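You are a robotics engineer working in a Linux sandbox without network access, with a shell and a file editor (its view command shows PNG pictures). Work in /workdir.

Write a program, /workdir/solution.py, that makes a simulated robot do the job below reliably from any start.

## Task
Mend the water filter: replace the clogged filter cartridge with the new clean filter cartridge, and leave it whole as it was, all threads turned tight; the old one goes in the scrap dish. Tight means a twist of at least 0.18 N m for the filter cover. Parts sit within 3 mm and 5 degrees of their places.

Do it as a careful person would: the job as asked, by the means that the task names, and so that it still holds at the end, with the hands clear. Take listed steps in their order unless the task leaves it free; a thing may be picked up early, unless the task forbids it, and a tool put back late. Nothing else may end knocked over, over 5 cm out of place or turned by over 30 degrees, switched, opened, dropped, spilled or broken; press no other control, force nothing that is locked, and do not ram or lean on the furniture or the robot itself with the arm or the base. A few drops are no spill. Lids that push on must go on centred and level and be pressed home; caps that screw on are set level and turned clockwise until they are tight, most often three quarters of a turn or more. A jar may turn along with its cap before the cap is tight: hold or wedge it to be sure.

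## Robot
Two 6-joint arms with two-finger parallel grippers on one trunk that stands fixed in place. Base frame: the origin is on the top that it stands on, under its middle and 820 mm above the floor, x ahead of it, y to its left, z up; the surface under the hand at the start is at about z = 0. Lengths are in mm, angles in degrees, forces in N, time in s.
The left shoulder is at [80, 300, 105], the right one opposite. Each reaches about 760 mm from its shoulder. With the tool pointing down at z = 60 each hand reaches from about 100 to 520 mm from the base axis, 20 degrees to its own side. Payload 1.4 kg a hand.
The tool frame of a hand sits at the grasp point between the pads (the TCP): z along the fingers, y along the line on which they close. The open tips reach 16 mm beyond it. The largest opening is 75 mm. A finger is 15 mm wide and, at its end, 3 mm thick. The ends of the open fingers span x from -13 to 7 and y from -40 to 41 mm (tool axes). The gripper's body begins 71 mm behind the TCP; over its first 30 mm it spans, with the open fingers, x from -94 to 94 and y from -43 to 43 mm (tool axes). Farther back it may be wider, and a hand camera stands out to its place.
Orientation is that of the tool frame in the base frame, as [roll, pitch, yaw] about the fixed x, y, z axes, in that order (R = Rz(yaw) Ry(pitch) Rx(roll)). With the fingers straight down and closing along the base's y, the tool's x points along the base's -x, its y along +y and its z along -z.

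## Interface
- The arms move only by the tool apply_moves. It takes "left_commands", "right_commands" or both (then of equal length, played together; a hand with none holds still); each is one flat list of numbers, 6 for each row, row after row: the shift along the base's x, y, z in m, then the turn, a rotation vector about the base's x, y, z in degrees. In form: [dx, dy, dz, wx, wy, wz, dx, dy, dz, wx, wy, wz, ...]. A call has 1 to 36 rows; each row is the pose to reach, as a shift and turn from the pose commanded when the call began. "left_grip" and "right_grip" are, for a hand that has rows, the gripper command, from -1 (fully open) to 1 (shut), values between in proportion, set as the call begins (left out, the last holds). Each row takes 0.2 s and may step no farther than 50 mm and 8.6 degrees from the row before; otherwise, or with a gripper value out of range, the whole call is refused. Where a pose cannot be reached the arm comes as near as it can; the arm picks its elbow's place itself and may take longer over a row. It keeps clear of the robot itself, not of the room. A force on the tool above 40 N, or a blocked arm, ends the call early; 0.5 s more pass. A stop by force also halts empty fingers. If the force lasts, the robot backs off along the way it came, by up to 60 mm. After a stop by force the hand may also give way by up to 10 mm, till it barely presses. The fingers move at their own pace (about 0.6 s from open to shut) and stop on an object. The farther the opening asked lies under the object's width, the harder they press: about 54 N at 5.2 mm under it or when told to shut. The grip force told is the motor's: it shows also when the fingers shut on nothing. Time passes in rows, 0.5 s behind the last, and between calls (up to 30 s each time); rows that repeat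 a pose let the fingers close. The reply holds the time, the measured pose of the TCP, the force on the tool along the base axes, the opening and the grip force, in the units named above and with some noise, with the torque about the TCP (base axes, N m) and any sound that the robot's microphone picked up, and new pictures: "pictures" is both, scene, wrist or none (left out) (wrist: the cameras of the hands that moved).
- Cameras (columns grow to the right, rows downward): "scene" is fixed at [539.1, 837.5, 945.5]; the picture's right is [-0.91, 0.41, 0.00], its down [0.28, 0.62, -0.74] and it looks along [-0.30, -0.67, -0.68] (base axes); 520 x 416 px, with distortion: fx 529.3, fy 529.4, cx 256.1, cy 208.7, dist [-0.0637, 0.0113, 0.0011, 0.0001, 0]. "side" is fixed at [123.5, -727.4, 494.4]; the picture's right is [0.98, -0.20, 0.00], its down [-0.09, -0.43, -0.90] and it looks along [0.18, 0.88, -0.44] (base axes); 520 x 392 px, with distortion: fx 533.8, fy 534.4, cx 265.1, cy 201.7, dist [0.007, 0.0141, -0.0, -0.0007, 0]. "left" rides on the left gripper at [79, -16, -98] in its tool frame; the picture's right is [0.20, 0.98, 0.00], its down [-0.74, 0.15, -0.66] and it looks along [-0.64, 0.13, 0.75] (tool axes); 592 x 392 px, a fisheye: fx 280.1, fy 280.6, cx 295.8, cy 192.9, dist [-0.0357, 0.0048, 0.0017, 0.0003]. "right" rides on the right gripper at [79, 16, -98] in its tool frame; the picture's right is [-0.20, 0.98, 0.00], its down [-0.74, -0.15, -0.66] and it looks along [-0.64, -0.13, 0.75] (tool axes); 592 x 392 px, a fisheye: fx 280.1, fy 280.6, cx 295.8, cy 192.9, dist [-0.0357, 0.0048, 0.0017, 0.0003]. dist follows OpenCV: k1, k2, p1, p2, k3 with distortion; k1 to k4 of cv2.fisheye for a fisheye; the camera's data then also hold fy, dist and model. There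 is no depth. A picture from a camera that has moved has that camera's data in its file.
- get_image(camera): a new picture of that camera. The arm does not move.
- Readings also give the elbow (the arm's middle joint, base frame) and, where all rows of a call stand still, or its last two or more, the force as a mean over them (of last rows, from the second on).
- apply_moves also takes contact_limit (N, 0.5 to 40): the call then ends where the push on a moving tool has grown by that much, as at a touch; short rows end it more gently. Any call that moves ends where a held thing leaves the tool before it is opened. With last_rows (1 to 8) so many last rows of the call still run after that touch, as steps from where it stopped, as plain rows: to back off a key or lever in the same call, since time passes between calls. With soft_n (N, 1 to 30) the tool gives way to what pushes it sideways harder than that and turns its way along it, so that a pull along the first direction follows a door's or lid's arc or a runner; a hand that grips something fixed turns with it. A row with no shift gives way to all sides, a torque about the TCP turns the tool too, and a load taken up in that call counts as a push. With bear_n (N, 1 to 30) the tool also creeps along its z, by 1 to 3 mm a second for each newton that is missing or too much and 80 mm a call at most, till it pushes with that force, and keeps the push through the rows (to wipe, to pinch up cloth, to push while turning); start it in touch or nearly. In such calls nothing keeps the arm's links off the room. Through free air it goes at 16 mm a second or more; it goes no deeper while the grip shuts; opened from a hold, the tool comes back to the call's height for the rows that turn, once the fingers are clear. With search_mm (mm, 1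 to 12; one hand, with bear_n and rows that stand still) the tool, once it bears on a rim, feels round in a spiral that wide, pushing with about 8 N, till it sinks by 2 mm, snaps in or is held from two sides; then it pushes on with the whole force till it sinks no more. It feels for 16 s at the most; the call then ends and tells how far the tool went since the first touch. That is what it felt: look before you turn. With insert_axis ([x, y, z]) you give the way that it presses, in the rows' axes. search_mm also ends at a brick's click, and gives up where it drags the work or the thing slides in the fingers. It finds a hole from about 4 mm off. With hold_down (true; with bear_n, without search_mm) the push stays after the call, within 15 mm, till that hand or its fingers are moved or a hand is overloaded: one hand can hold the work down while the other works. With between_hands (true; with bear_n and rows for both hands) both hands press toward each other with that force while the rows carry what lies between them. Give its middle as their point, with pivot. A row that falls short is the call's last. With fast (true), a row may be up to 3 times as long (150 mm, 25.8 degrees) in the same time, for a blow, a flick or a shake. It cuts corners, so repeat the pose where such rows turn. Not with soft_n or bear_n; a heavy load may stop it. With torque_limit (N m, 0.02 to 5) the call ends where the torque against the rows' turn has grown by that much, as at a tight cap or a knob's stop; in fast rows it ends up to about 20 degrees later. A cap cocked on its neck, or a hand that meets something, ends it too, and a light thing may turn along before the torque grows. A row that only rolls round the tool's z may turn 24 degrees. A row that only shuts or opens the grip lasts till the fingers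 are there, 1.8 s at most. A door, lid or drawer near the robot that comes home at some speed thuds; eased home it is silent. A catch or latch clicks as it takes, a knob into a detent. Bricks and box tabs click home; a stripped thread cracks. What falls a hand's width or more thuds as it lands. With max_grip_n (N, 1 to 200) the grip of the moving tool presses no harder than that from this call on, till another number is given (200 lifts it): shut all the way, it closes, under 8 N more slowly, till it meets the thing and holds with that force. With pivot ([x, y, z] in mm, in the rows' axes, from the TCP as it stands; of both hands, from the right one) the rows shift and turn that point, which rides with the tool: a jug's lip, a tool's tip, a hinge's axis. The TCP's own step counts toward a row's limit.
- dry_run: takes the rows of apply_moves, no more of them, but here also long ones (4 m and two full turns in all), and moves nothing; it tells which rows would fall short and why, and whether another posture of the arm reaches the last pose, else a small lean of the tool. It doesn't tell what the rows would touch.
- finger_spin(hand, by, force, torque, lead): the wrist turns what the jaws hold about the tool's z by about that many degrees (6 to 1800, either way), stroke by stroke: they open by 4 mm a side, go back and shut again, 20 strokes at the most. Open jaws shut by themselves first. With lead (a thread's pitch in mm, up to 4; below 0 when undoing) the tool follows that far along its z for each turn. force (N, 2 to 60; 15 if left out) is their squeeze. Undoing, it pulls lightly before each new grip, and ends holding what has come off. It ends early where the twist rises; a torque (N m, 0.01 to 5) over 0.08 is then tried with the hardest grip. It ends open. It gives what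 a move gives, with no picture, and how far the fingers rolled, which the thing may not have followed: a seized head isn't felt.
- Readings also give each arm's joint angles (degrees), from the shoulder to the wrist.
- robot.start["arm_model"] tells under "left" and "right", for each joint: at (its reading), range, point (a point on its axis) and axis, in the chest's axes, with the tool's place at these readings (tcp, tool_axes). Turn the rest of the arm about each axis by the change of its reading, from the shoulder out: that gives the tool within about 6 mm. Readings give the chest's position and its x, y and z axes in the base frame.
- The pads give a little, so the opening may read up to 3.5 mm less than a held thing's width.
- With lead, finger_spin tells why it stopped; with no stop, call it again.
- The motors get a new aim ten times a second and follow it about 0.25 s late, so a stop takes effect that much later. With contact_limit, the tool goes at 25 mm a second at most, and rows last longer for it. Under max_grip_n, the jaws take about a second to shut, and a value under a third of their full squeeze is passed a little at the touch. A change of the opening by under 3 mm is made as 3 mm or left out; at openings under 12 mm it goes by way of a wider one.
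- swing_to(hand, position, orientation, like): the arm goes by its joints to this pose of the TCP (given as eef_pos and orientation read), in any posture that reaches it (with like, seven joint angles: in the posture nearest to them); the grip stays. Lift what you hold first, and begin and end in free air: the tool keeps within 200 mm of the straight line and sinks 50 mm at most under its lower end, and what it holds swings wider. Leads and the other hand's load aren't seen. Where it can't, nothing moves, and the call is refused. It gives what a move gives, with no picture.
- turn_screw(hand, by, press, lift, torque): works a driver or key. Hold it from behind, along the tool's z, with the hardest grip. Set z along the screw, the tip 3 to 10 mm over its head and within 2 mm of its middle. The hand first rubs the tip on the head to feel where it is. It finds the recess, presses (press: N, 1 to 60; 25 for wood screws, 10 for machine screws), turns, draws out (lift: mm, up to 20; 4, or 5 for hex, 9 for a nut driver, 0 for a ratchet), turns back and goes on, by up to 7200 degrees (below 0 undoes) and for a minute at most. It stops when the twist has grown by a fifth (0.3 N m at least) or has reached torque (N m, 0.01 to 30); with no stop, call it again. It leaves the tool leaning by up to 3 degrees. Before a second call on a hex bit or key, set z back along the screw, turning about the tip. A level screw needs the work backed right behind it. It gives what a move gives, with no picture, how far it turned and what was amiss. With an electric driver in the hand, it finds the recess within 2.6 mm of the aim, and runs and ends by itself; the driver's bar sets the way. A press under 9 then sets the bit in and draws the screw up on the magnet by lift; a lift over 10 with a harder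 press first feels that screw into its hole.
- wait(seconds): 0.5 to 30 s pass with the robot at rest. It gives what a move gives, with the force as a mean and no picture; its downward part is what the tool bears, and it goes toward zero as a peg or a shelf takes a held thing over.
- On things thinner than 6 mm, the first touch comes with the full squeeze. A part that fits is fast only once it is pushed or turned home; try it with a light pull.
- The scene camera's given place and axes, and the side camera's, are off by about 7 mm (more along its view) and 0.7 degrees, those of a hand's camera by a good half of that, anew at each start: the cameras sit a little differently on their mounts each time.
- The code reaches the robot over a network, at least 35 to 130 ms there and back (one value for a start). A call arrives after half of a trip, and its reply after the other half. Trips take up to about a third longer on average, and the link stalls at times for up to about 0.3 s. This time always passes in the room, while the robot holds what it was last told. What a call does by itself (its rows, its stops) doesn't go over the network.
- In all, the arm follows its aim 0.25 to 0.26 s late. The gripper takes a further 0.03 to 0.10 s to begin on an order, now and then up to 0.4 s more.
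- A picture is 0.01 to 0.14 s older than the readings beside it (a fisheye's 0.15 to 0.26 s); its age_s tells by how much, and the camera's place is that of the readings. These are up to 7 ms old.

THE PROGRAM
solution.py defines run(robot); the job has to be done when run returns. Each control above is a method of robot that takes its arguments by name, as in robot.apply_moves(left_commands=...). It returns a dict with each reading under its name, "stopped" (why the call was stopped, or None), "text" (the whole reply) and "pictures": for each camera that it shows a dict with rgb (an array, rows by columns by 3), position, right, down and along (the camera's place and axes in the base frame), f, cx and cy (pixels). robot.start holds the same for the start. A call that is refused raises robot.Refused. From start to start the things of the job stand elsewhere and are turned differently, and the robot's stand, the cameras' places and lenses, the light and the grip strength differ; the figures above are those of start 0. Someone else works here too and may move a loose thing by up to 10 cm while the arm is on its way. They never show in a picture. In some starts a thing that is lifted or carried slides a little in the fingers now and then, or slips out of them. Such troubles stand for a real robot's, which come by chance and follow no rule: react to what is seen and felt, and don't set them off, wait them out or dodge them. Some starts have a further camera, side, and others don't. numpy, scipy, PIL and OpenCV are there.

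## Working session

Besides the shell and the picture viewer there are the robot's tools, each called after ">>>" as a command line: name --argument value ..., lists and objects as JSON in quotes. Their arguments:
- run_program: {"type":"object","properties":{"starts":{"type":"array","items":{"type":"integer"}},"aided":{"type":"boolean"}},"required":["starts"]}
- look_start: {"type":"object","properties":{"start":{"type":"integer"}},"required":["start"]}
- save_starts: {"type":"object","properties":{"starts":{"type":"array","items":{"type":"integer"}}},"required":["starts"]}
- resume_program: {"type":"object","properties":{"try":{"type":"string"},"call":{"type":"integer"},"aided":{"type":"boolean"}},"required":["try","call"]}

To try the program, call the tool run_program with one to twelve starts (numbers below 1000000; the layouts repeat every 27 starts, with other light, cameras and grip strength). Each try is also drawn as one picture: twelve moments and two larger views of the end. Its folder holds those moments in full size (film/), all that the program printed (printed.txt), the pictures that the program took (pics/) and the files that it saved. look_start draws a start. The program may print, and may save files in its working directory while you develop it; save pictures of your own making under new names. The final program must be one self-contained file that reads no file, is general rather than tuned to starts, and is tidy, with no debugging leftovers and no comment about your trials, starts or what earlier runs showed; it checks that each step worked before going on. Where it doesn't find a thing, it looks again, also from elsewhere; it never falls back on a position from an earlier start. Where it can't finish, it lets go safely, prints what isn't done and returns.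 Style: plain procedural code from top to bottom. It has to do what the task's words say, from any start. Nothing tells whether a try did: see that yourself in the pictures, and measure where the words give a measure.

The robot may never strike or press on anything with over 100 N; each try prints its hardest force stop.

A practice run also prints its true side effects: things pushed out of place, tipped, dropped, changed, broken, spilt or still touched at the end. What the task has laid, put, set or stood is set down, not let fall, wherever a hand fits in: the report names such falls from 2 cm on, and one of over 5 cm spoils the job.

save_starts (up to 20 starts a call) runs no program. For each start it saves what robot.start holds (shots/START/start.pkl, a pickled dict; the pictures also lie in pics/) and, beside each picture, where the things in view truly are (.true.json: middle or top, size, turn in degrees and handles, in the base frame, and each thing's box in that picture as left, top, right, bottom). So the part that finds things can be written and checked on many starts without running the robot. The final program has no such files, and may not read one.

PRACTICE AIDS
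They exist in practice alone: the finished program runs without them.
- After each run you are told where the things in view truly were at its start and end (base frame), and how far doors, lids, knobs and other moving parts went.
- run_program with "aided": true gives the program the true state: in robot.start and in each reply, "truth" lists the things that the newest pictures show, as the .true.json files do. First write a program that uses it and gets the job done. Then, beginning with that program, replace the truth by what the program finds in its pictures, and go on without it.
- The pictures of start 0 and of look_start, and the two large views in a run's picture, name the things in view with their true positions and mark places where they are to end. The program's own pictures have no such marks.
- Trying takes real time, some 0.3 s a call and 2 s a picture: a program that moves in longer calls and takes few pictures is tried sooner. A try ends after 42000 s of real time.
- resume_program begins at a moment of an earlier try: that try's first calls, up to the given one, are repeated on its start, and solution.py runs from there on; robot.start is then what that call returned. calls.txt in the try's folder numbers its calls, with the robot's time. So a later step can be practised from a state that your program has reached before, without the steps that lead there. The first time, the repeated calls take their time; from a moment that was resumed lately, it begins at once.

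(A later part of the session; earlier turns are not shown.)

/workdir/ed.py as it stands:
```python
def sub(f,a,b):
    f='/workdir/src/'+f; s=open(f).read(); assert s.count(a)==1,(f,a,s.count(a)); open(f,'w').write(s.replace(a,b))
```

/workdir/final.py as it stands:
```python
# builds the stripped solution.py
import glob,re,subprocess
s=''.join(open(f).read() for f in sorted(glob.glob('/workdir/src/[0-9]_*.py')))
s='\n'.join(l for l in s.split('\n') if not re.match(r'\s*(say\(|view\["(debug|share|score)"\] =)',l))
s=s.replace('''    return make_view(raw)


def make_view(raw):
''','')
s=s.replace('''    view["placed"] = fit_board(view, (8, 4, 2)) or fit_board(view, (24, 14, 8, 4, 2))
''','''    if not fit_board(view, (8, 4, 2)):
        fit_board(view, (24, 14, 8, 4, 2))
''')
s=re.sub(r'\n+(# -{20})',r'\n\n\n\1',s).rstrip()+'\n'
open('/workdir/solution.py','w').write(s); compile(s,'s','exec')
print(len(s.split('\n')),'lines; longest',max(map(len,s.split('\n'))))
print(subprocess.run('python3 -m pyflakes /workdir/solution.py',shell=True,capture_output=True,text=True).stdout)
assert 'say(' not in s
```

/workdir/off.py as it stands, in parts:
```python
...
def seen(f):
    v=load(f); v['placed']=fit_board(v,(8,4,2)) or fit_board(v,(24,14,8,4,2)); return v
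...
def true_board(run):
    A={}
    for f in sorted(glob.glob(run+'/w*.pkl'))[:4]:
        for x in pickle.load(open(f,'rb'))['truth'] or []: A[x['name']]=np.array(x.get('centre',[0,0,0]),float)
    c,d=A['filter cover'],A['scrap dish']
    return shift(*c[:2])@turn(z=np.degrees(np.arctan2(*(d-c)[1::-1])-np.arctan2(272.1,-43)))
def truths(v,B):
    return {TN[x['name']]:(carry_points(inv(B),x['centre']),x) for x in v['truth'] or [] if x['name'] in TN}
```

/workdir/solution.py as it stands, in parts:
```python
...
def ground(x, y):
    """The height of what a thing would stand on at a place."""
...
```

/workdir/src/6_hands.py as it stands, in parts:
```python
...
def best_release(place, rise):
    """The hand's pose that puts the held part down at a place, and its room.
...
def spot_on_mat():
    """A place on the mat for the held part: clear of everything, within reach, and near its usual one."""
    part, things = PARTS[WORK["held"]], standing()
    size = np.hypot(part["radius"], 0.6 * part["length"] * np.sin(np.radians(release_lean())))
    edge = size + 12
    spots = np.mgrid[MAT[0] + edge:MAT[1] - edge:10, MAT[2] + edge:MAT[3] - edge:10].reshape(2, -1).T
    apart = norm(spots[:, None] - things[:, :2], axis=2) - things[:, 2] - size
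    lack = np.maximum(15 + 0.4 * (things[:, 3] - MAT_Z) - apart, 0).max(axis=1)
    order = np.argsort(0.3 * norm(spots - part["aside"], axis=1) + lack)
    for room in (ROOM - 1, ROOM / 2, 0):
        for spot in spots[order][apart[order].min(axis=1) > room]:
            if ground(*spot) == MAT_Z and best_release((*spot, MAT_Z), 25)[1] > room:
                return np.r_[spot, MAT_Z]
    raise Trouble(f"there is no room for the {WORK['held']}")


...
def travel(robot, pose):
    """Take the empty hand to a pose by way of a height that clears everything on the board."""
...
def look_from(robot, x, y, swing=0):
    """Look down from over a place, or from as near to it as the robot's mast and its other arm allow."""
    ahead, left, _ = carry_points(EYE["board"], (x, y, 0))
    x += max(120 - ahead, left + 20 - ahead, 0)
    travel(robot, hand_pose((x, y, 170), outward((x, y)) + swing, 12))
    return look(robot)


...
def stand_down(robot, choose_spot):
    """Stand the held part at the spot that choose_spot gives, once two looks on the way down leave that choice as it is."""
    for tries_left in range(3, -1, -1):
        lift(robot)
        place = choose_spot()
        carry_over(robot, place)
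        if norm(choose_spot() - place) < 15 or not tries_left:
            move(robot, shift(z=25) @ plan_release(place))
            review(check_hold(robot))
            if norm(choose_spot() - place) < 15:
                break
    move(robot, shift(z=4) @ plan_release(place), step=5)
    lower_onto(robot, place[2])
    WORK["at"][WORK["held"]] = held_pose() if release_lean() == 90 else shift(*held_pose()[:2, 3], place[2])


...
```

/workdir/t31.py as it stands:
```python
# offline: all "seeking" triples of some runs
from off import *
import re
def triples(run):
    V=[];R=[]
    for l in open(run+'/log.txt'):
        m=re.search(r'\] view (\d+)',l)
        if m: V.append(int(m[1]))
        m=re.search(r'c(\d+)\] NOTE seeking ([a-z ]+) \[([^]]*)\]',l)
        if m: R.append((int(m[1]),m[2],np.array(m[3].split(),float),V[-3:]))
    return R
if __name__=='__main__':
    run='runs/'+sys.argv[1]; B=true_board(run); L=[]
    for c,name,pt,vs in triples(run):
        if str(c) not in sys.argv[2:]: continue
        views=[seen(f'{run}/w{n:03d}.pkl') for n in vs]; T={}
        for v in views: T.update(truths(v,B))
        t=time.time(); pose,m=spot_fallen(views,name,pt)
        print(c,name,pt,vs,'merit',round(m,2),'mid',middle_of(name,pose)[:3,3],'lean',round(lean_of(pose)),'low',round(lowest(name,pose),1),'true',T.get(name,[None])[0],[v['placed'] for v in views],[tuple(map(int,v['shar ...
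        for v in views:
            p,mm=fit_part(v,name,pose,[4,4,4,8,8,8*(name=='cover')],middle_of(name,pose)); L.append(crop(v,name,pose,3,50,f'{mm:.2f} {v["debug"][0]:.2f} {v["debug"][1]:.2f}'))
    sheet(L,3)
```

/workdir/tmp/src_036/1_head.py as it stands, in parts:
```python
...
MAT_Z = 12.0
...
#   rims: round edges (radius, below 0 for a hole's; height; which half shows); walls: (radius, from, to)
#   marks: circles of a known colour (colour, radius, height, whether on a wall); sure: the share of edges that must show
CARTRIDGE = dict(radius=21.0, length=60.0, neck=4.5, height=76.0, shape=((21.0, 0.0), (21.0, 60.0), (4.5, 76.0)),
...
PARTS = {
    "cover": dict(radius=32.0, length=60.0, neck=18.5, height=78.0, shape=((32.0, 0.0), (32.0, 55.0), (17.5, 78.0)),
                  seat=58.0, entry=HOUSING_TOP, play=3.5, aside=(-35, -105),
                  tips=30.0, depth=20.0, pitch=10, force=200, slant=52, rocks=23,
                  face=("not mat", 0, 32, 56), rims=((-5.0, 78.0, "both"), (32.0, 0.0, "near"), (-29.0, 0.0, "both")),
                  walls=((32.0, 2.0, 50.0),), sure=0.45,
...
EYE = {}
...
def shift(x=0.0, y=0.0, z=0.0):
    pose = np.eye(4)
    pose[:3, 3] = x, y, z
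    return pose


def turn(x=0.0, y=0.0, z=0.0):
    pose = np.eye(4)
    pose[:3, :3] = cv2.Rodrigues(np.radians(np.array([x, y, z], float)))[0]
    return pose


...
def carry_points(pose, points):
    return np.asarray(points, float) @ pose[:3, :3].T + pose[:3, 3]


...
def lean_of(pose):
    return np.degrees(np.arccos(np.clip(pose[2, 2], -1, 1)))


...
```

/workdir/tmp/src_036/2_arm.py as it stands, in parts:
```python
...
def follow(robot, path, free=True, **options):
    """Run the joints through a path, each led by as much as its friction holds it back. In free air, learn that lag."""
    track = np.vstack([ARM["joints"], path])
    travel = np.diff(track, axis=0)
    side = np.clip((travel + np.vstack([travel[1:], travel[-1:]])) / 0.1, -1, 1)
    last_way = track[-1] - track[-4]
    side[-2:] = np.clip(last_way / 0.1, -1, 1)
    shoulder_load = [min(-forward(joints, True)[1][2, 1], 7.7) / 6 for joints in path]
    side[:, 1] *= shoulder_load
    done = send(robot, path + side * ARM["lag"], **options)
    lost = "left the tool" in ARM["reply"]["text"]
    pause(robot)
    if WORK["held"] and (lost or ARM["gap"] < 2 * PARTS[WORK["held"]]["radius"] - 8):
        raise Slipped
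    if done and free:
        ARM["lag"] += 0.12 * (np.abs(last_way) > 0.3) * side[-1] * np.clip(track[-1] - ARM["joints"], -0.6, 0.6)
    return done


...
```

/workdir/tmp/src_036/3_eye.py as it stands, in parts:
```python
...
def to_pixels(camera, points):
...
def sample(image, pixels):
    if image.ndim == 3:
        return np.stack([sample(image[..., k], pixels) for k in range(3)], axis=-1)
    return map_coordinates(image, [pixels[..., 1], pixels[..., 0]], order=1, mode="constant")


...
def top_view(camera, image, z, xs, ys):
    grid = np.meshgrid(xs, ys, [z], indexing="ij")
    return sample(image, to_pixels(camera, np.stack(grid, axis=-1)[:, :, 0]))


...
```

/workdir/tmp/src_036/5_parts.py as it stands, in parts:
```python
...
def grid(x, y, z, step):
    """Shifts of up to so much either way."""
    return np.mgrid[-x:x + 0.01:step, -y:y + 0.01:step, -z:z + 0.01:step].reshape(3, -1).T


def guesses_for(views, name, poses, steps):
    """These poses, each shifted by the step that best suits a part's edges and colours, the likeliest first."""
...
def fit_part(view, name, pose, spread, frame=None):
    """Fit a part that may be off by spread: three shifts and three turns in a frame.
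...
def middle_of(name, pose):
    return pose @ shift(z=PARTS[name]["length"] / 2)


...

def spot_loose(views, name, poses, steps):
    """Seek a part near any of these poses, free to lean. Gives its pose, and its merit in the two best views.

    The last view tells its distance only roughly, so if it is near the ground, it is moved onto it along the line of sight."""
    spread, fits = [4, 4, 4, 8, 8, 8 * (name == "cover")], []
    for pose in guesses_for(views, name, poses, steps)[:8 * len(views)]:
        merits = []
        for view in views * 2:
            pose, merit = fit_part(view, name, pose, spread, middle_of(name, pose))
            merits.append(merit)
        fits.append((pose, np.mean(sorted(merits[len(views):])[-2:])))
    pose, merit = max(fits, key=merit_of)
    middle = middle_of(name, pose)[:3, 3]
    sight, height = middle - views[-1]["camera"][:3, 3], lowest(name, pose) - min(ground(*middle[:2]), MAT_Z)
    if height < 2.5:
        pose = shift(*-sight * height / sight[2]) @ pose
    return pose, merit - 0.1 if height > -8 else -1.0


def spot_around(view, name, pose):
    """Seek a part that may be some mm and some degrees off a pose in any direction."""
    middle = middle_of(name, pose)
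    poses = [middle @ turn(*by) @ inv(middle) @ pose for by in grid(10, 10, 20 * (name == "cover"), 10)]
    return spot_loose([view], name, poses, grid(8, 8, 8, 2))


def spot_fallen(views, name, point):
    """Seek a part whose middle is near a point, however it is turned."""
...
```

View /workdir/tmp/v.png

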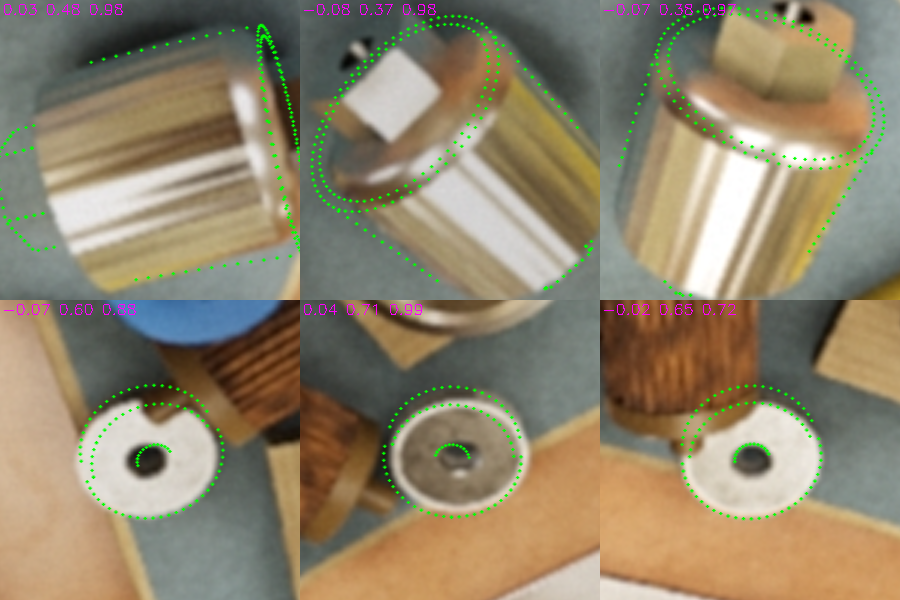

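```bash
cd /workdir && cat > t41.py <<'E'
from t31 import *
run='runs/036_start42'; name='cover'
views=[seen(f'{run}/w{n:03d}.pkl') for n in (33,34,35)]
part, poses = PARTS[name], []; point=(-50,119,44)
for lean in range(0, 181 if part["neck"] else 91, 10):
    for heading in np.linspace(0, 360, int(35 * np.sin(np.radians(lean))) + 1, endpoint=False):
        for spin in (0, 30):
            poses.append(shift(*point) @ turn(z=heading) @ turn(y=lean) @ turn(z=spin) @ shift(z=-part["length"] / 2))
def d(p): return f"{middle_of(name,p)[:3,3].round()} h{np.degrees(np.arctan2(p[1,2],p[0,2])):.0f} l{lean_of(p):.0f}"
G=[]
for v in views:
    g=guesses_for([v], name, poses, grid(24, 24, 0, 2))[:20]; G+=g; print([d(p)[-9:] for p in g])
L=[]
for pose in guesses_for(views,name,G,grid(10,10,16,2)):
    s=d(pose); ms=[]
    for view in views*2:
        pose,m=fit_part(view,name,pose,[4,4,4,8,8,8],middle_of(name,pose)); ms.append(m)
    print(s,'->',d(pose),np.round(ms[3:],2))
E
python3 t41.py
```

```text
[' h30 l160', ' h30 l160', '] h0 l170', '] h0 l170', 'h-51 l170', 'h-51 l170', '] h0 l160', ' h60 l160', ' h60 l160', ' h40 l150', ' h40 l150', ' h51 l170', ' h51 l170', '] h0 l160', ' h20 l150', ' h20 l150', 'h150 l160', 'h-140 l90', ' h110 l90', 'h123 l100']
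[' h-87 l70', 'h172 l140', ' h31 l100', 'h-72 l100', 'h107 l130', '.] h0 l40', ' h31 l100', 'h172 l140', '] h20 l90', ' h157 l40', '] h53 l50', ' h-53 l50', ' h21 l100', 'h116 l120', '] h20 l90', 'h-72 l100', 'h-22 l110', 'h-22 l110', ' h21 l100', 'h-157 l40']
['.] h0 l80', '.] h0 l80', ' h130 l90', ' h-51 l80', ' h-51 l80', ' h130 l90', '] h93 l60', '] h93 l60', ' h-60 l90', 'h-139 l60', ' h-62 l80', 'h-82 l100', ' h-50 l90', ' h-41 l80', ' h113 l80', 'h-72 l100', '] h94 l40', ' h123 l80', '-131 l110', ' h123 l80']
[-36. 119.  40.] h31 l100 -> [-37. 119.  42.] h30 l97 [ 0.02 -0.02 -0.07]
[-36. 119.  42.] h31 l100 -> [-34. 120.  40.] h31 l99 [-0.05  0.01 -0.1 ]
[-52. 139.  40.] h150 l160 -> [-50. 139.  40.] h142 l163 [-0.01 -0.24 -0.13]
[-56. 121.  28.] h172 l140 -> [-59. 119.  28.] h176 l132 [-0.14 -0.09 -0.18]
[-34. 117.  38.] h21 l100 -> [-35. 118.  40.] h25 l96 [-0.05 -0.1  -0.14]
[-46. 135.  46.] h116 l120 -> [-49. 135.  49.] h123 l116 [-0.11 -0.18 -0.25]
[-66. 129.  46.] h172 l140 -> [-65. 131.  45.] h172 l139 [-0.16 -0.2  -0.22]
[-44. 115.  40.] h53 l50 -> [-48. 114.  41.] h59 l65 [-0.18 -0.09 -0.22]
[-36. 117.  30.] h-157 l40 -> [-43. 123.  23.] h-156 l35 [-0.18 -0.21 -0.2 ]
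[-34. 117.  38.] h21 l100 -> [-36. 119.  40.] h26 l96 [-0.09 -0.07 -0.08]
[-48. 131.  48.] h-131 l110 -> [-47. 134.  36.] h-116 l102 [-0.09 -0.21 -0.24]
[-32. 125.  42.] h-139 l60 -> [-39. 117.  51.] h-151 l60 [-0.27 -0.68 -0.16]
[-76. 125.  28.] h0 l80 -> [-83. 130.  31.] h7 l76 [-0.2  -0.05 -0.3 ]
[-44. 127.  44.] h-51 l170 -> [-46. 126.  49.] h-44 l170 [-0.08 -0.19 -0.19]
[-44. 127.  44.] h-51 l170 -> [-46. 127.  49.] h-43 l171 [-0.1  -0.19 -0.2 ]
[-44. 125.  44.] h0 l170 -> [-33. 127.  42.] h16 l157 [-0.1  -2.5  -0.31]
[-44. 125.  44.] h0 l170 -> [-37. 129.  44.] h16 l158 [-0.13 -2.5  -0.24]
[-66. 143.  44.] h-62 l80 -> [-70. 145.  48.] h-66 l77 [-0.21 -0.2  -0.44]
[-42. 137.  42.] h30 l160 -> [-43. 138.  42.] h32 l160 [ 0.01 -2.5  -0.19]
[-44. 139.  40.] h51 l170 -> [-50. 141.  39.] h126 l169 [-0.05 -0.3  -0.16]
[-42. 137.  42.] h30 l160 -> [-44. 136.  43.] h48 l165 [ 0.02 -2.5  -0.16]
[-48. 137.  38.] h51 l170 -> [-47. 139.  36.] h53 l171 [-0.1  -0.25 -0.2 ]
[-78. 117.  36.] h0 l80 -> [-81. 125.  39.] h-8 l77 [-0.18  0.   -0.24]
[-66. 131.  28.] h-53 l50 -> [-58. 129.  24.] h-50 l53 [-0.1  -0.1  -0.19]
[-72. 135.  46.] h-41 l80 -> [-69. 148.  34.] h-48 l62 [-0.49 -0.29 -0.82]
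[-48. 147.  58.] h110 l90 -> [-48. 145.  61.] h109 l90 [-0.12 -0.26 -0.11]
[-74. 141.  46.] h-50 l90 -> [-75. 140.  49.] h-48 l86 [-0.16 -0.32 -0.23]
[-66. 143.  44.] h-51 l80 -> [-67. 143.  48.] h-59 l65 [-0.12 -0.2  -0.8 ]
[-36. 119.  40.] h20 l90 -> [-30. 120.  31.] h25 l91 [-0.22 -0.11 -0.17]
[-46. 147.  30.] h123 l100 -> [-44. 142.  39.] h137 l100 [-0.08 -0.34 -0.21]
[-72. 139.  42.] h-51 l80 -> [-70. 139.  41.] h-67 l70 [-0.08 -0.22 -0.22]
[-42. 117.  44.] h-140 l90 -> [-40. 116.  45.] h-148 l89 [0.48 0.29 0.33]
[-66. 153.  36.] h-60 l90 -> [-67. 154.  43.] h-61 l78 [-0.17 -0.29 -0.73]
[-38. 115.  28.] h157 l40 -> [-38. 119.  20.] h150 l48 [-0.14 -0.11 -0.21]
[-36. 119.  40.] h20 l90 -> [-34. 118.  38.] h13 l87 [-0.18 -0.18 -0.28]
[-24. 103.  28.] h-22 l110 -> [-22. 101.  29.] h-24 l106 [-0.26 -0.24 -0.26]
[-64. 127.  54.] h113 l80 -> [-65. 130.  50.] h117 l76 [-0.26 -1.26 -0.09]
[-38. 139.  36.] h107 l130 -> [-40. 142.  39.] h103 l128 [-2.5  -0.09 -0.09]
[-40. 105.  46.] h-22 l110 -> [-36. 108.  39.] h-22 l99 [-0.27 -0.19 -0.3 ]
[-50. 125.  46.] h94 l40 -> [-50. 122.  49.] h97 l34 [-0.21 -0.16 -0.19]
[-48. 145.  40.] h-72 l100 -> [-47. 141.  39.] h-79 l85 [-0.12 -0.36 -0.11]
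[-48. 133.  56.] h130 l90 -> [-49. 136.  56.] h131 l87 [-0.13 -1.26 -0.17]
[-28. 121.  34.] h0 l160 -> [-22. 122.  32.] h-4 l153 [-0.12 -2.5  -0.14]
[-44. 139.  42.] h60 l160 -> [-33. 136.  34.] h47 l155 [-0.18 -0.17 -2.5 ]
[-44. 139.  42.] h60 l160 -> [-35. 143.  35.] h73 l145 [-2.5  -0.14 -2.5 ]
[-38. 123.  34.] h0 l40 -> [-37. 121.  31.] h7 l58 [-0.09 -0.11 -0.17]
[-46. 141.  52.] h-82 l100 -> [-50. 143.  45.] h-71 l103 [-0.21 -0.33 -0.07]
[-30. 121.  34.] h0 l160 -> [-20. 121.  35.] h-6 l142 [-0.1  -2.5  -0.14]
[-48. 133.  54.] h130 l90 -> [-43. 138.  41.] h132 l87 [-0.13 -1.26 -0.1 ]
[-40. 129.  50.] h20 l150 -> [-37. 131.  47.] h25 l148 [-0.17 -2.5  -2.5 ]
[-40. 129.  50.] h20 l150 -> [-37. 130.  45.] h21 l151 [-0.11 -2.5  -2.5 ]
[-82. 135.  32.] h123 l80 -> [-82. 131.  32.] h123 l77 [-0.2  -0.31 -0.23]
[-62. 151.  38.] h123 l80 -> [-62. 156.  32.] h131 l80 [-0.05 -1.21 -0.12]
[-78. 123.  52.] h93 l60 -> [-81. 119.  60.] h95 l64 [-0.29 -0.33 -0.2 ]
[-78. 123.  52.] h93 l60 -> [-80. 127.  49.] h86 l56 [-0.3  -0.33 -0.17]
[-52. 113.  60.] h-87 l70 -> [-47. 125.  45.] h-87 l71 [-0.14 -0.32 -0.27]
[-42. 107.  52.] h-72 l100 -> [-38. 108.  57.] h-63 l106 [-0.45 -0.18 -0.19]
[-42. 107.  52.] h-72 l100 -> [-38. 108.  52.] h-85 l83 [-0.29 -0.16 -0.37]
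[-44. 141.  42.] h40 l150 -> [-41. 140.  41.] h35 l151 [-0.12 -2.5  -2.5 ]
[-44. 141.  42.] h40 l150 -> [-43. 141.  31.] h43 l162 [-0.08 -2.5  -2.5 ]
```

```bash
cd /workdir && cp -r src tmp/src_036b && python3 - <<'E'
from ed import sub
sub('5_parts.py','''def spot_loose(views, name, poses, steps):
    """Seek a part near any of these poses, free to lean. Gives its pose, and its merit in the two best views.

    The last view tells its distance only roughly, so if it is near the ground, it is moved onto it along the line of sight."""
    spread, fits = [4, 4, 4, 8, 8, 8 * (name == "cover")], []
    for pose in guesses_for(views, name, poses, steps)[:8 * len(views)]:
''','''def spot_loose(views, name, guesses):
    """Fit a part, free to lean, from each of these guesses. Gives its best pose, and its merit in the two best views.

    A view tells its distance only roughly, so if it is near the ground, it is moved onto it along the line of sight."""
    spread, fits = [4, 4, 4, 8, 8, 8 * (name == "cover")], []
    for pose in guesses:
''')
sub('5_parts.py','''    return spot_loose([view], name, poses, grid(8, 8, 8, 2))
''','''    return spot_loose([view], name, guesses_for([view], name, poses, grid(8, 8, 8, 2))[:8])
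''')
sub('5_parts.py','''    part, poses = PARTS[name], []
    for lean in range(0, 181 if part["neck"] else 91, 10):
        for heading in np.linspace(0, 360, int(35 * np.sin(np.radians(lean))) + 1, endpoint=False):
            for spin in (0, 30) if name == "cover" else (0,):
                poses.append(shift(*point) @ turn(z=heading) @ turn(y=lean) @ turn(z=spin) @ shift(z=-part["length"] / 2))
    guesses = [pose for view in views for pose in guesses_for([view], name, poses, grid(24, 24, 0, 2))[:20]]
    return spot_loose(views, name, guesses, grid(10, 10, 16, 2))
''','''    has_neck, underside, poses = PARTS[name]["neck"] > 0, shift(z=-PARTS[name]["length"] / 2), []
    for lean in range(0, 181 if has_neck else 91, 10):
        for heading in np.linspace(0, 360, int(35 * np.sin(np.radians(lean))) + 1, endpoint=False):
            for spin in (0, 30) if name == "cover" else (0,):
                poses.append(shift(*point) @ turn(z=heading) @ turn(y=lean) @ turn(z=spin) @ underside)
    guesses = [pose for view in views for pose in guesses_for([view], name, poses, grid(24, 24, 0, 2))[:20]]
    if has_neck:
        guesses += [middle_of(name, pose) @ turn(x=180) @ underside for pose in guesses]
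    return spot_loose(views, name, guesses_for(views, name, guesses, grid(10, 10, 16, 2)))
''')
sub('6_hands.py','''    """Look down from over a place, or from as near to it as the robot's mast and its other arm allow."""
    ahead, left, _ = carry_points(EYE["board"], (x, y, 0))
    x += max(120 - ahead, left + 20 - ahead, 0)
''','''    """Look down from over a place, or from as near to it as the robot's mast and the arms' feet allow."""
    ahead, left, _ = carry_points(EYE["board"], (x, y, 0))
    x += max(120, left + 20, min(-left - 60, 200), ahead) - ahead
''')
E
grep -c "NOTE seeking" runs/03[0-9]_start*/log.txt | grep -v ":0"; grep -n "spot_loose" *.py | grep -v solution
```

```text
runs/030_start40/log.txt:59
runs/030_start41/log.txt:10
runs/031_start2703/log.txt:6
runs/031_start2704/log.txt:20
runs/033_start42/log.txt:26
runs/033_start43/log.txt:22
runs/034_start2713/log.txt:10
runs/035_start2713/log.txt:1
runs/036_start42/log.txt:16
runs/036_start44/log.txt:10
```

```bash
cd /workdir && cat > t42.py <<'E'
from t31 import *
from multiprocessing import Pool
def job(a):
    run,(c,name,pt,vs)=a; B=true_board(run)
    views=[seen(f'{run}/w{n:03d}.pkl') for n in vs]; T={}
    for v in views: T.update(truths(v,B))
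    t=time.process_time(); pose,m=spot_fallen(views,name,pt); tr=T.get(name)
    return f"{run[5:]} c{c} {name[:5]} m {m:.2f} lean {lean_of(pose):.0f} "+(f"pt-true {norm((pt-tr[0])[:2]):.0f} fit-true {norm(middle_of(name,pose)[:3,3]-tr[0]):.0f} t{tr[1].get('tilt')}" if tr else 'absent')+f" {time.process_time()-t:.0f}s"
if __name__=='__main__':
    J=[('runs/'+r,x) for r in sys.argv[1:] for x in triples('runs/'+r)]
    for s in Pool(2).imap(job,J): print(s,flush=True)
E
OMP_NUM_THREADS=1 timeout 3000 python3 t42.py 036_start42 036_start44 033_start43 > tmp/t42.txt 2>&1; cat tmp/t42.txt
```

```text
Still running in the background as job /tmp/bash_jobs.1000/0bf46db08f09 (pid 8917).
```

```bash
cd /workdir && cat tmp/t42.txt
```

```text
036_start42 c182 cover m 0.31 lean 89 pt-true 8 fit-true 9 t90 45s
036_start42 c191 cover m -1.00 lean 136 pt-true 58 fit-true 50 t90 44s
036_start42 c200 cover m -0.08 lean 116 pt-true 121 fit-true 135 t90 45s
036_start42 c209 cover m -1.00 lean 76 pt-true 48 fit-true 46 t90 46s
036_start42 c218 cover m -0.07 lean 87 pt-true 52 fit-true 33 t90 45s
036_start42 c227 cover m -1.00 lean 70 pt-true 45 fit-true 62 t90 44s
036_start42 c298 new c m 0.33 lean 90 pt-true 21 fit-true 6 t90 30s
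036_start42 c435 new c m 0.36 lean 89 pt-true 21 fit-true 6 t90 30s
036_start42 c1090 strai m -0.35 lean 10 pt-true 90 fit-true 121 t180 11s
036_start42 c1099 strai m -0.36 lean 32 pt-true 278 fit-true 253 t180 10s
036_start42 c1108 strai m -0.03 lean 6 pt-true 1 fit-true 4 t180 11s
036_start42 c1117 strai m -0.28 lean 40 pt-true 266 fit-true 243 t180 10s
036_start42 c1126 strai m -1.00 lean 75 pt-true 285 fit-true 261 t180 10s
036_start42 c1135 strai m -1.00 lean 36 absent 10s
036_start42 c1188 old c m -0.11 lean 166 pt-true 92 fit-true 95 t90 28s
036_start42 c1197 old c m 0.28 lean 89 pt-true 37 fit-true 10 t90 32s
036_start44 c182 cover m 0.20 lean 123 pt-true 49 fit-true 10 t123 49s
036_start44 c191 cover m 0.26 lean 121 pt-true 15 fit-true 8 t123 49s
036_start44 c396 cover m 0.27 lean 108 pt-true 12 fit-true 10 t104 50s
036_start44 c568 new c m 0.36 lean 90 pt-true 17 fit-true 8 t90 32s
036_start44 c671 new c m 0.32 lean 90 pt-true 19 fit-true 8 t90 32s
036_start44 c1016 strai m -0.46 lean 27 pt-true 149 fit-true 146 t12 11s
036_start44 c1025 strai m -1.00 lean 26 pt-true 19 fit-true 12 t12 11s
036_start44 c1034 strai m -0.55 lean 35 pt-true 353 fit-true 370 t12 11s
036_start44 c1108 old c m 0.37 lean 88 pt-true 18 fit-true 8 t90 32s
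036_start44 c1216 old c m 0.33 lean 88 pt-true 17 fit-true 8 t90 32s
033_start43 c178 cover m 0.02 lean 176 pt-true 37 fit-true 11 t180 49s
033_start43 c187 cover m 0.27 lean 180 pt-true 17 fit-true 9 t180 49s
033_start43 c228 cover m -1.00 lean 35 pt-true 37 fit-true 24 t180 48s
033_start43 c237 cover m 0.27 lean 179 pt-true 17 fit-true 10 t180 48s
033_start43 c278 cover m -0.06 lean 104 pt-true 40 fit-true 36 t180 48s
033_start43 c287 cover m 0.27 lean 179 pt-true 14 fit-true 10 t180 49s
033_start43 c326 cover m -0.07 lean 119 pt-true 40 fit-true 34 t180 49s
033_start43 c335 cover m 0.24 lean 179 pt-true 14 fit-true 10 t180 49s
033_start43 c476 new c m -1.68 lean 126 pt-true 308 fit-true 284 t90 32s
033_start43 c485 new c m -1.00 lean 147 pt-true 280 fit-true 285 t90 32s
033_start43 c494 new c m -1.21 lean 162 pt-true 120 fit-true 128 t90 31s
033_start43 c503 new c m 0.34 lean 89 pt-true 5 fit-true 7 t90 35s
033_start43 c594 new c m -1.00 lean 130 pt-true 273 fit-true 251 t90 34s
033_start43 c603 new c m -1.00 lean 157 pt-true 250 fit-true 245 t90 34s
033_start43 c612 new c m -0.91 lean 144 pt-true 101 fit-true 94 t90 33s
033_start43 c621 new c m 0.30 lean 90 pt-true 17 fit-true 8 t90 34s
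033_start43 c995 old c m -1.00 lean 41 absent 33s
033_start43 c1004 old c m 0.27 lean 91 pt-true 8 fit-true 9 t90 32s
033_start43 c1013 old c m -0.11 lean 33 pt-true 111 fit-true 122 t90 29s
033_start43 c1022 old c m -1.00 lean 35 pt-true 277 fit-true 260 t90 32s
033_start43 c1031 old c m -1.00 lean 140 pt-true 269 fit-true 248 t90 31s
033_start43 c1040 old c m -1.00 lean 31 pt-true 237 fit-true 254 t90 32s
```

```bash
cd /workdir && python3 t31.py 036_start44 1025
```

```text
1025 strainer [127.  26.  21.] [193, 194, 195] merit -1.0 mid [139.1   22.02  13.26] lean 26 low -0.0 true [145.24  31.61   9.  ] [True, True, True] [(159, 247), (123, 156), (135, 164)] 11
```

View /workdir/tmp/v.png

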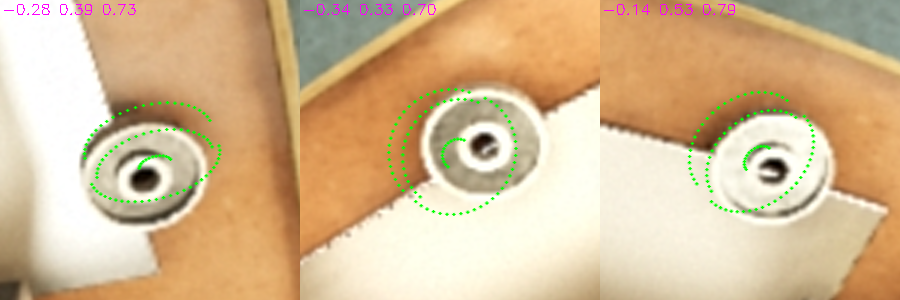

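```bash
cd /workdir && python3 final.py && cat > lint.py <<'E'
import ast,re,builtins
s=open('solution.py').read(); t=ast.parse(s)
loads={n.id for n in ast.walk(t) if isinstance(n,ast.Name) and isinstance(n.ctx,ast.Load)}
top=set()
for n in t.body:
    if isinstance(n,(ast.FunctionDef,ast.ClassDef)): top.add(n.name)
    elif isinstance(n,ast.Assign): top|={x.id for tg in n.targets for x in ast.walk(tg) if isinstance(x,ast.Name)}
    elif isinstance(n,(ast.Import,ast.ImportFrom)): top|={a.asname or a.name for a in n.names}
print('unused top',top-loads)
for f in t.body:
    if isinstance(f,ast.FunctionDef):
        st={n.id for n in ast.walk(f) if isinstance(n,ast.Name) and isinstance(n.ctx,ast.Store)}|{a.arg for a in ast.walk(f) if isinstance(a,ast.arg)}|{g.name for g in ast.walk(f) if isinstance(g,(ast.FunctionDef,ast.ExceptHandler)) and g is not f and g.name}
        ld={n.id for n in ast.walk(f) if isinstance(n,ast.Name) and isinstance(n.ctx,ast.Load)}
        if st-ld-{'_'}: print('unused in',f.name,st-ld-{'_'})
        if ld-st-top-set(dir(builtins)): print('undefined in',f.name,ld-st-top-set(dir(builtins)))
        if st&top: print('shadows in',f.name,st&top)
for i,l in enumerate(s.split('\n'),1):
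    if len(l)>120: print(i,len(l),l[:60])
E
python3 lint.py
```

```text
1461 lines; longest 124

unused top {'run'}
shadows in follow {'travel'}
shadows in top_view {'grid'}
shadows in spot_on_mat {'spot'}
38 121 #   marks: circles of a known colour (colour, radius, height
1204 124     """Stand the held part at the spot that choose_spot give
```

```bash
cd /workdir && python3 - <<'E'
from ed import sub
sub('1_head.py','whether on a wall); sure: the share of edges that must show','whether on a wall); sure: the least share of edges seen')
sub('6_hands.py','"""Stand the held part at the spot that choose_spot gives, once two looks on the way down leave that choice as it is."""','"""Stand the held part where choose_spot says, once two looks on the way down leave that choice as it is."""')
sub('2_arm.py','''    travel = np.diff(track, axis=0)
    side = np.clip((travel + np.vstack([travel[1:], travel[-1:]])) / 0.1, -1, 1)
''','''    ways = np.diff(track, axis=0)
    side = np.clip((ways + np.vstack([ways[1:], ways[-1:]])) / 0.1, -1, 1)
''')
sub('3_eye.py','''    grid = np.meshgrid(xs, ys, [z], indexing="ij")
    return sample(image, to_pixels(camera, np.stack(grid, axis=-1)[:, :, 0]))
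''','''    points = np.stack(np.meshgrid(xs, ys, [z], indexing="ij"), axis=-1)[:, :, 0]
    return sample(image, to_pixels(camera, points))
''')
sub('6_hands.py','''        for spot in spots[order][apart[order].min(axis=1) > room]:
            if ground(*spot) == MAT_Z and best_release((*spot, MAT_Z), 25)[1] > room:
                return np.r_[spot, MAT_Z]
''','''        for x, y in spots[order][apart[order].min(axis=1) > room]:
            if ground(x, y) == MAT_Z and best_release((x, y, MAT_Z), 25)[1] > room:
                return np.array([x, y, MAT_Z])
''')
E
python3 final.py && python3 lint.py && rm -rf tmp/src_037 && cp -r src tmp/src_037 && cp solution.py tmp/solution_037.py
```

```text
1461 lines; longest 120

unused top {'run'}
```

>>> run_program --starts '[3000,3001,3002,3003,3004,3005,3006,3007,3008,3009,3010,3011]'

```text
start 3000: the program ran to its end; ended at 894 s after 564 calls; force stops 0; side effects: none; picture: runs/037_start3000/film.png
truly, at the start (base frame, mm): clean filter cartridge middle [353.0, -157.0, 50.0], turned -89.0 degrees; filter cover middle [301.0, -49.0, 88.0], turned -89.0 degrees; filter scrap top [253.0, 222.0, 16.0], turned -89.0 degrees; roller heater switch middle [445.0, 300.0, 28.0], turned to -0.0 degrees (shut 0.0, open 50.0); rechargeable cell middle [382.0, -372.0, 8.0], turned -69.0 degrees; roller heater lid middle [513.0, 376.0, 102.0], turned to -0.0 degrees (shut 0.0, open 95.0); hair dryer switch middle [340.0, 421.0, 48.0], turned to -0.0 degrees (shut 0.0, open 50.0); curling wand cord middle [540.0, -285.0, 49.0]; wax heat dial middle [420.0, 150.0, 40.0], turned to 0.0 degrees (shut 0.0, open 140.0); curling wand switch middle [277.0, -373.0, 44.0], turned to -0.0 degrees (shut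 0.0, open 50.0); hair dryer middle [324.0, 388.0, 36.0], turned -89.0 degrees; roller heater middle [514.0, 376.0, 35.0], turned -89.0 degrees; battery charger middle [520.0, -379.0, 14.0], turned -89.0 degrees; scrap dish middle [253.0, 222.0, 22.0], turned -89.0 degrees; wax warmer middle [508.0, 151.0, 38.0], turned -89.0 degrees; toothbrush charger middle [549.0, -238.0, 17.0], turned -89.0 degrees
truly, at the end (base frame, mm): clean filter cartridge middle [301.0, -51.0, 68.0], turned -69.0 degrees; filter cover middle [301.0, -49.0, 88.0], turned 75.0 degrees; clogged filter cartridge middle [253.0, 224.0, 54.0], turned -50.0 degrees; filter scrap top [253.0, 222.0, 16.0], turned -89.0 degrees; hair dryer switch middle [340.0, 421.0, 48.0], turned to -0.0 degrees (shut 0.0, open 50.0); hair dryer middle [324.0, 388.0, 36.0], turned -89.0 degrees; curling wand switch middle [277.0, -373.0, 44.0], turned to -0.0 degrees (shut 0.0, open 50.0); hot roller middle [347.0, 478.0, 30.0], turned 91.0 degrees; roller heater lid middle [513.0, 376.0, 102.0], turned to -0.0 degrees (shut 0.0, open 95.0); curling wand middle [284.0, -473.0, 18.0], turned -89.0 degrees; roller heater switch middle [445.0, 300.0, 28.0], turned to -0.0 degrees (shut 0.0, open 50.0); rechargeable cell middle [382.0, -372.0, 8.0], turned -69.0 degrees; scrap dish middle [253.0, 222.0, 22.0], turned -89.0 degrees; cleaner start button middle [419.0, 570.0, 25.0], slid to -0.0 (shut 0.0, open 3.0); roller heater middle [514.0, 376.0, 35.0], turned -89.0 degrees; water filter housing middle [301.0, -49.0, 38.0], turned -92.0 degrees
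truly, parts that move: roller heater switch turns from 0 (shut) to 50 (open) degrees: -0 at the start, -0 to -0 on the way, -0 at the end; roller heater lid turns from 0 (shut) to 95 (open) degrees: -0 at the start, -0 to -0 on the way, -0 at the end; hair dryer switch turns from 0 (shut) to 50 (open) degrees: -0 at the start, -0 to -0 on the way, -0 at the end; wax heat dial turns from 0 (shut) to 140 (open) degrees: 0 at the start, 0 to 0 on the way, 0 at the end; curling wand switch turns from 0 (shut) to 50 (open) degrees: -0 at the start, -0 to -0 on the way, -0 at the end; nail lamp button slides from 0 (shut) to 3 (open) mm: -0 at the start, -0 to -0 on the way, -0 at the end; cleaner start button slides from 0 (shut) to 3 (open) mm: -0 at the start, -0 to -0 on the way, -0 at the end; ultrasonic cleaner lid turns from 0 (shut) to 100 (open) degrees: -0 at the start, -0 to -0 on the way, -0 at the end
Done: the new cartridge is in, the cover is tight, and the old cartridge is in the dish.

start 3001: the program ran to its end; ended at 917 s after 593 calls; force stops 0; side effects: none; picture: runs/037_start3001/film.png
truly, at the start (base frame, mm): clean filter cartridge middle [360.0, -124.0, 50.0], turned -86.0 degrees; filter cover middle [303.0, -20.0, 88.0], turned -86.0 degrees; filter scrap top [240.0, 248.0, 16.0], turned -86.0 degrees; roller heater switch middle [427.0, 337.0, 28.0], turned to -0.0 degrees (shut 0.0, open 50.0); rechargeable cell middle [401.0, -338.0, 8.0], turned -66.0 degrees; curling wand switch middle [296.0, -344.0, 44.0], turned to -0.0 degrees (shut 0.0, open 50.0); wax heat dial middle [410.0, 185.0, 40.0], turned to 0.0 degrees (shut 0.0, open 140.0); roller heater lid middle [491.0, 417.0, 102.0], turned to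 -0.0 degrees (shut 0.0, open 95.0); sprung minus contact middle [526.0, -338.0, 24.0], slid to -0.0 (shut 0.0, open 4.0); wax warmer middle [498.0, 192.0, 38.0], turned -86.0 degrees; curling wand middle [308.0, -444.0, 18.0], turned -86.0 degrees; curling wand cord middle [554.0, -242.0, 49.0]; battery charger middle [539.0, -337.0, 14.0], turned -86.0 degrees; roller heater middle [491.0, 417.0, 35.0], turned -86.0 degrees; hair dryer switch middle [316.0, 452.0, 48.0], turned to -0.0 degrees (shut 0.0, open 50.0); scrap dish middle [240.0, 248.0, 22.0], turned -86.0 degrees
truly, at the end (base frame, mm): clean filter cartridge middle [302.0, -21.0, 68.0], turned -72.0 degrees; filter cover middle [303.0, -20.0, 88.0], turned 76.0 degrees; clogged filter cartridge middle [239.0, 240.0, 54.0], turned -47.0 degrees; filter scrap top [240.0, 248.0, 16.0], turned -86.0 degrees; hair dryer switch middle [316.0, 452.0, 48.0], turned to -0.0 degrees (shut 0.0, open 50.0); curling wand switch middle [296.0, -344.0, 44.0], turned to -0.0 degrees (shut 0.0, open 50.0); hair dryer middle [301.0, 418.0, 36.0], turned -86.0 degrees; roller heater lid middle [491.0, 417.0, 102.0], turned to -0.0 degrees (shut 0.0, open 95.0); hot roller middle [319.0, 510.0, 30.0], turned 94.0 degrees; roller heater switch middle [427.0, 337.0, 28.0], turned to -0.0 degrees (shut 0.0, open 50.0); curling wand middle [308.0, -444.0, 18.0], turned -86.0 degrees; rechargeable cell middle [401.0, -338.0, 8.0], turned -66.0 degrees; scrap dish middle [240.0, 248.0, 22.0], turned -86.0 degrees; roller heater middle [491.0, 417.0, 35.0], turned -86.0 degrees; wax heat dial middle [410.0, 185.0, 40.0], turned to 0.0 degrees (shut 0.0, open 140.0); cleaner start button middle [387.0, 605.0, 25.0], slid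 to -0.0 (shut 0.0, open 3.0)
truly, parts that move: roller heater switch turns from 0 (shut) to 50 (open) degrees: -0 at the start, -0 to -0 on the way, -0 at the end; curling wand switch turns from 0 (shut) to 50 (open) degrees: -0 at the start, -0 to -0 on the way, -0 at the end; wax heat dial turns from 0 (shut) to 140 (open) degrees: 0 at the start, 0 to 0 on the way, 0 at the end; roller heater lid turns from 0 (shut) to 95 (open) degrees: -0 at the start, -0 to -0 on the way, -0 at the end; sprung minus contact slides from 0 (shut) to 4 (open) mm: -0 at the start, -0 to -0 on the way, -0 at the end; hair dryer switch turns from 0 (shut) to 50 (open) degrees: -0 at the start, -0 to -0 on the way, -0 at the end; lavender oil bottle pump slides from 0 (shut) to 14 (open) mm: -0 at the start, -0 to -0 on the way, -0 at the end; cleaner start button slides from 0 (shut) to 3 (open) mm: -0 at the start, -0 to -0 on the way, -0 at the end
Done: the new cartridge is in, the cover is tight, and the old cartridge is in the dish.

start 3002: the program ran to its end; ended at 817 s after 491 calls; force stops 0; side effects: none; picture: runs/037_start3002/film.png
truly, at the start (base frame, mm): clean filter cartridge middle [373.0, -121.0, 50.0], turned -84.0 degrees; filter cover middle [312.0, -18.0, 88.0], turned -84.0 degrees; filter scrap top [242.0, 248.0, 16.0], turned -84.0 degrees; roller heater switch middle [426.0, 342.0, 28.0], turned to -0.0 degrees (shut 0.0, open 50.0); rechargeable cell middle [420.0, -333.0, 8.0], turned -64.0 degrees; curling wand switch middle [315.0, -343.0, 44.0], turned to -0.0 degrees (shut 0.0, open 50.0); wax heat dial middle [414.0, 190.0, 40.0], turned to 0.0 degrees (shut 0.0, open 140.0); roller heater lid middle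 [487.0, 424.0, 102.0], turned to -0.0 degrees (shut 0.0, open 95.0); wax warmer middle [501.0, 199.0, 38.0], turned -84.0 degrees; curling wand middle [330.0, -442.0, 18.0], turned -84.0 degrees; sprung minus contact middle [544.0, -329.0, 24.0], slid to -0.0 (shut 0.0, open 4.0); roller heater middle [488.0, 424.0, 35.0], turned -84.0 degrees; battery charger middle [557.0, -328.0, 14.0], turned -84.0 degrees; curling wand cord middle [570.0, -233.0, 49.0]; scrap dish middle [242.0, 248.0, 22.0], turned -84.0 degrees; hair dryer switch middle [312.0, 454.0, 48.0], turned to -0.0 degrees (shut 0.0, open 50.0)
truly, at the end (base frame, mm): clean filter cartridge middle [311.0, -19.0, 68.0], turned -65.0 degrees; mesh strainer middle [311.0, -19.0, 95.0], turned -78.0 degrees; filter gasket middle [315.0, -15.0, 104.0], turned -113.0 degrees; filter cover middle [294.0, -126.0, 51.0], turned 71.0 degrees; clogged filter cartridge middle [240.0, 241.0, 54.0], turned -47.0 degrees; filter scrap top [242.0, 248.0, 16.0], turned -84.0 degrees; hair dryer switch middle [312.0, 454.0, 48.0], turned to -0.0 degrees (shut 0.0, open 50.0); curling wand switch middle [315.0, -343.0, 44.0], turned to -0.0 degrees (shut 0.0, open 50.0); hair dryer middle [298.0, 420.0, 36.0], turned -84.0 degrees; roller heater lid middle [487.0, 424.0, 102.0], turned to -0.0 degrees (shut 0.0, open 95.0); roller heater switch middle [426.0, 342.0, 28.0], turned to -0.0 degrees (shut 0.0, open 50.0); hot roller middle [313.0, 512.0, 30.0], turned 96.0 degrees; curling wand middle [330.0, -442.0, 18.0], turned -84.0 degrees; scrap dish middle [242.0, 248.0, 22.0], turned -84.0 degrees; roller heater middle [488.0, 424.0, 35.0], turned -84.0 degrees; rechargeable cell middle [420.0, -333.0, 8.0],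 turned -64.0 degrees
truly, parts that move: roller heater switch turns from 0 (shut) to 50 (open) degrees: -0 at the start, -0 to -0 on the way, -0 at the end; curling wand switch turns from 0 (shut) to 50 (open) degrees: -0 at the start, -0 to -0 on the way, -0 at the end; wax heat dial turns from 0 (shut) to 140 (open) degrees: 0 at the start, 0 to 0 on the way, 0 at the end; roller heater lid turns from 0 (shut) to 95 (open) degrees: -0 at the start, -0 to -0 on the way, -0 at the end; sprung minus contact slides from 0 (shut) to 4 (open) mm: -0 at the start, -0 to -0 on the way, -0 at the end; hair dryer switch turns from 0 (shut) to 50 (open) degrees: -0 at the start, -0 to -0 on the way, -0 at the end; lavender oil bottle pump slides from 0 (shut) to 14 (open) mm: -0 at the start, -0 to -0 on the way, -0 at the end; cleaner start button slides from 0 (shut) to 3 (open) mm: -0 at the start, -0 to -0 on the way, -0 at the end
Stopped: the gasket is not to be found. Not done: gasket to the filter, cover screwed on tight.

start 3003: the program ran to its end; ended at 818 s after 520 calls; force stops 0; side effects: none; picture: runs/037_start3003/film.png
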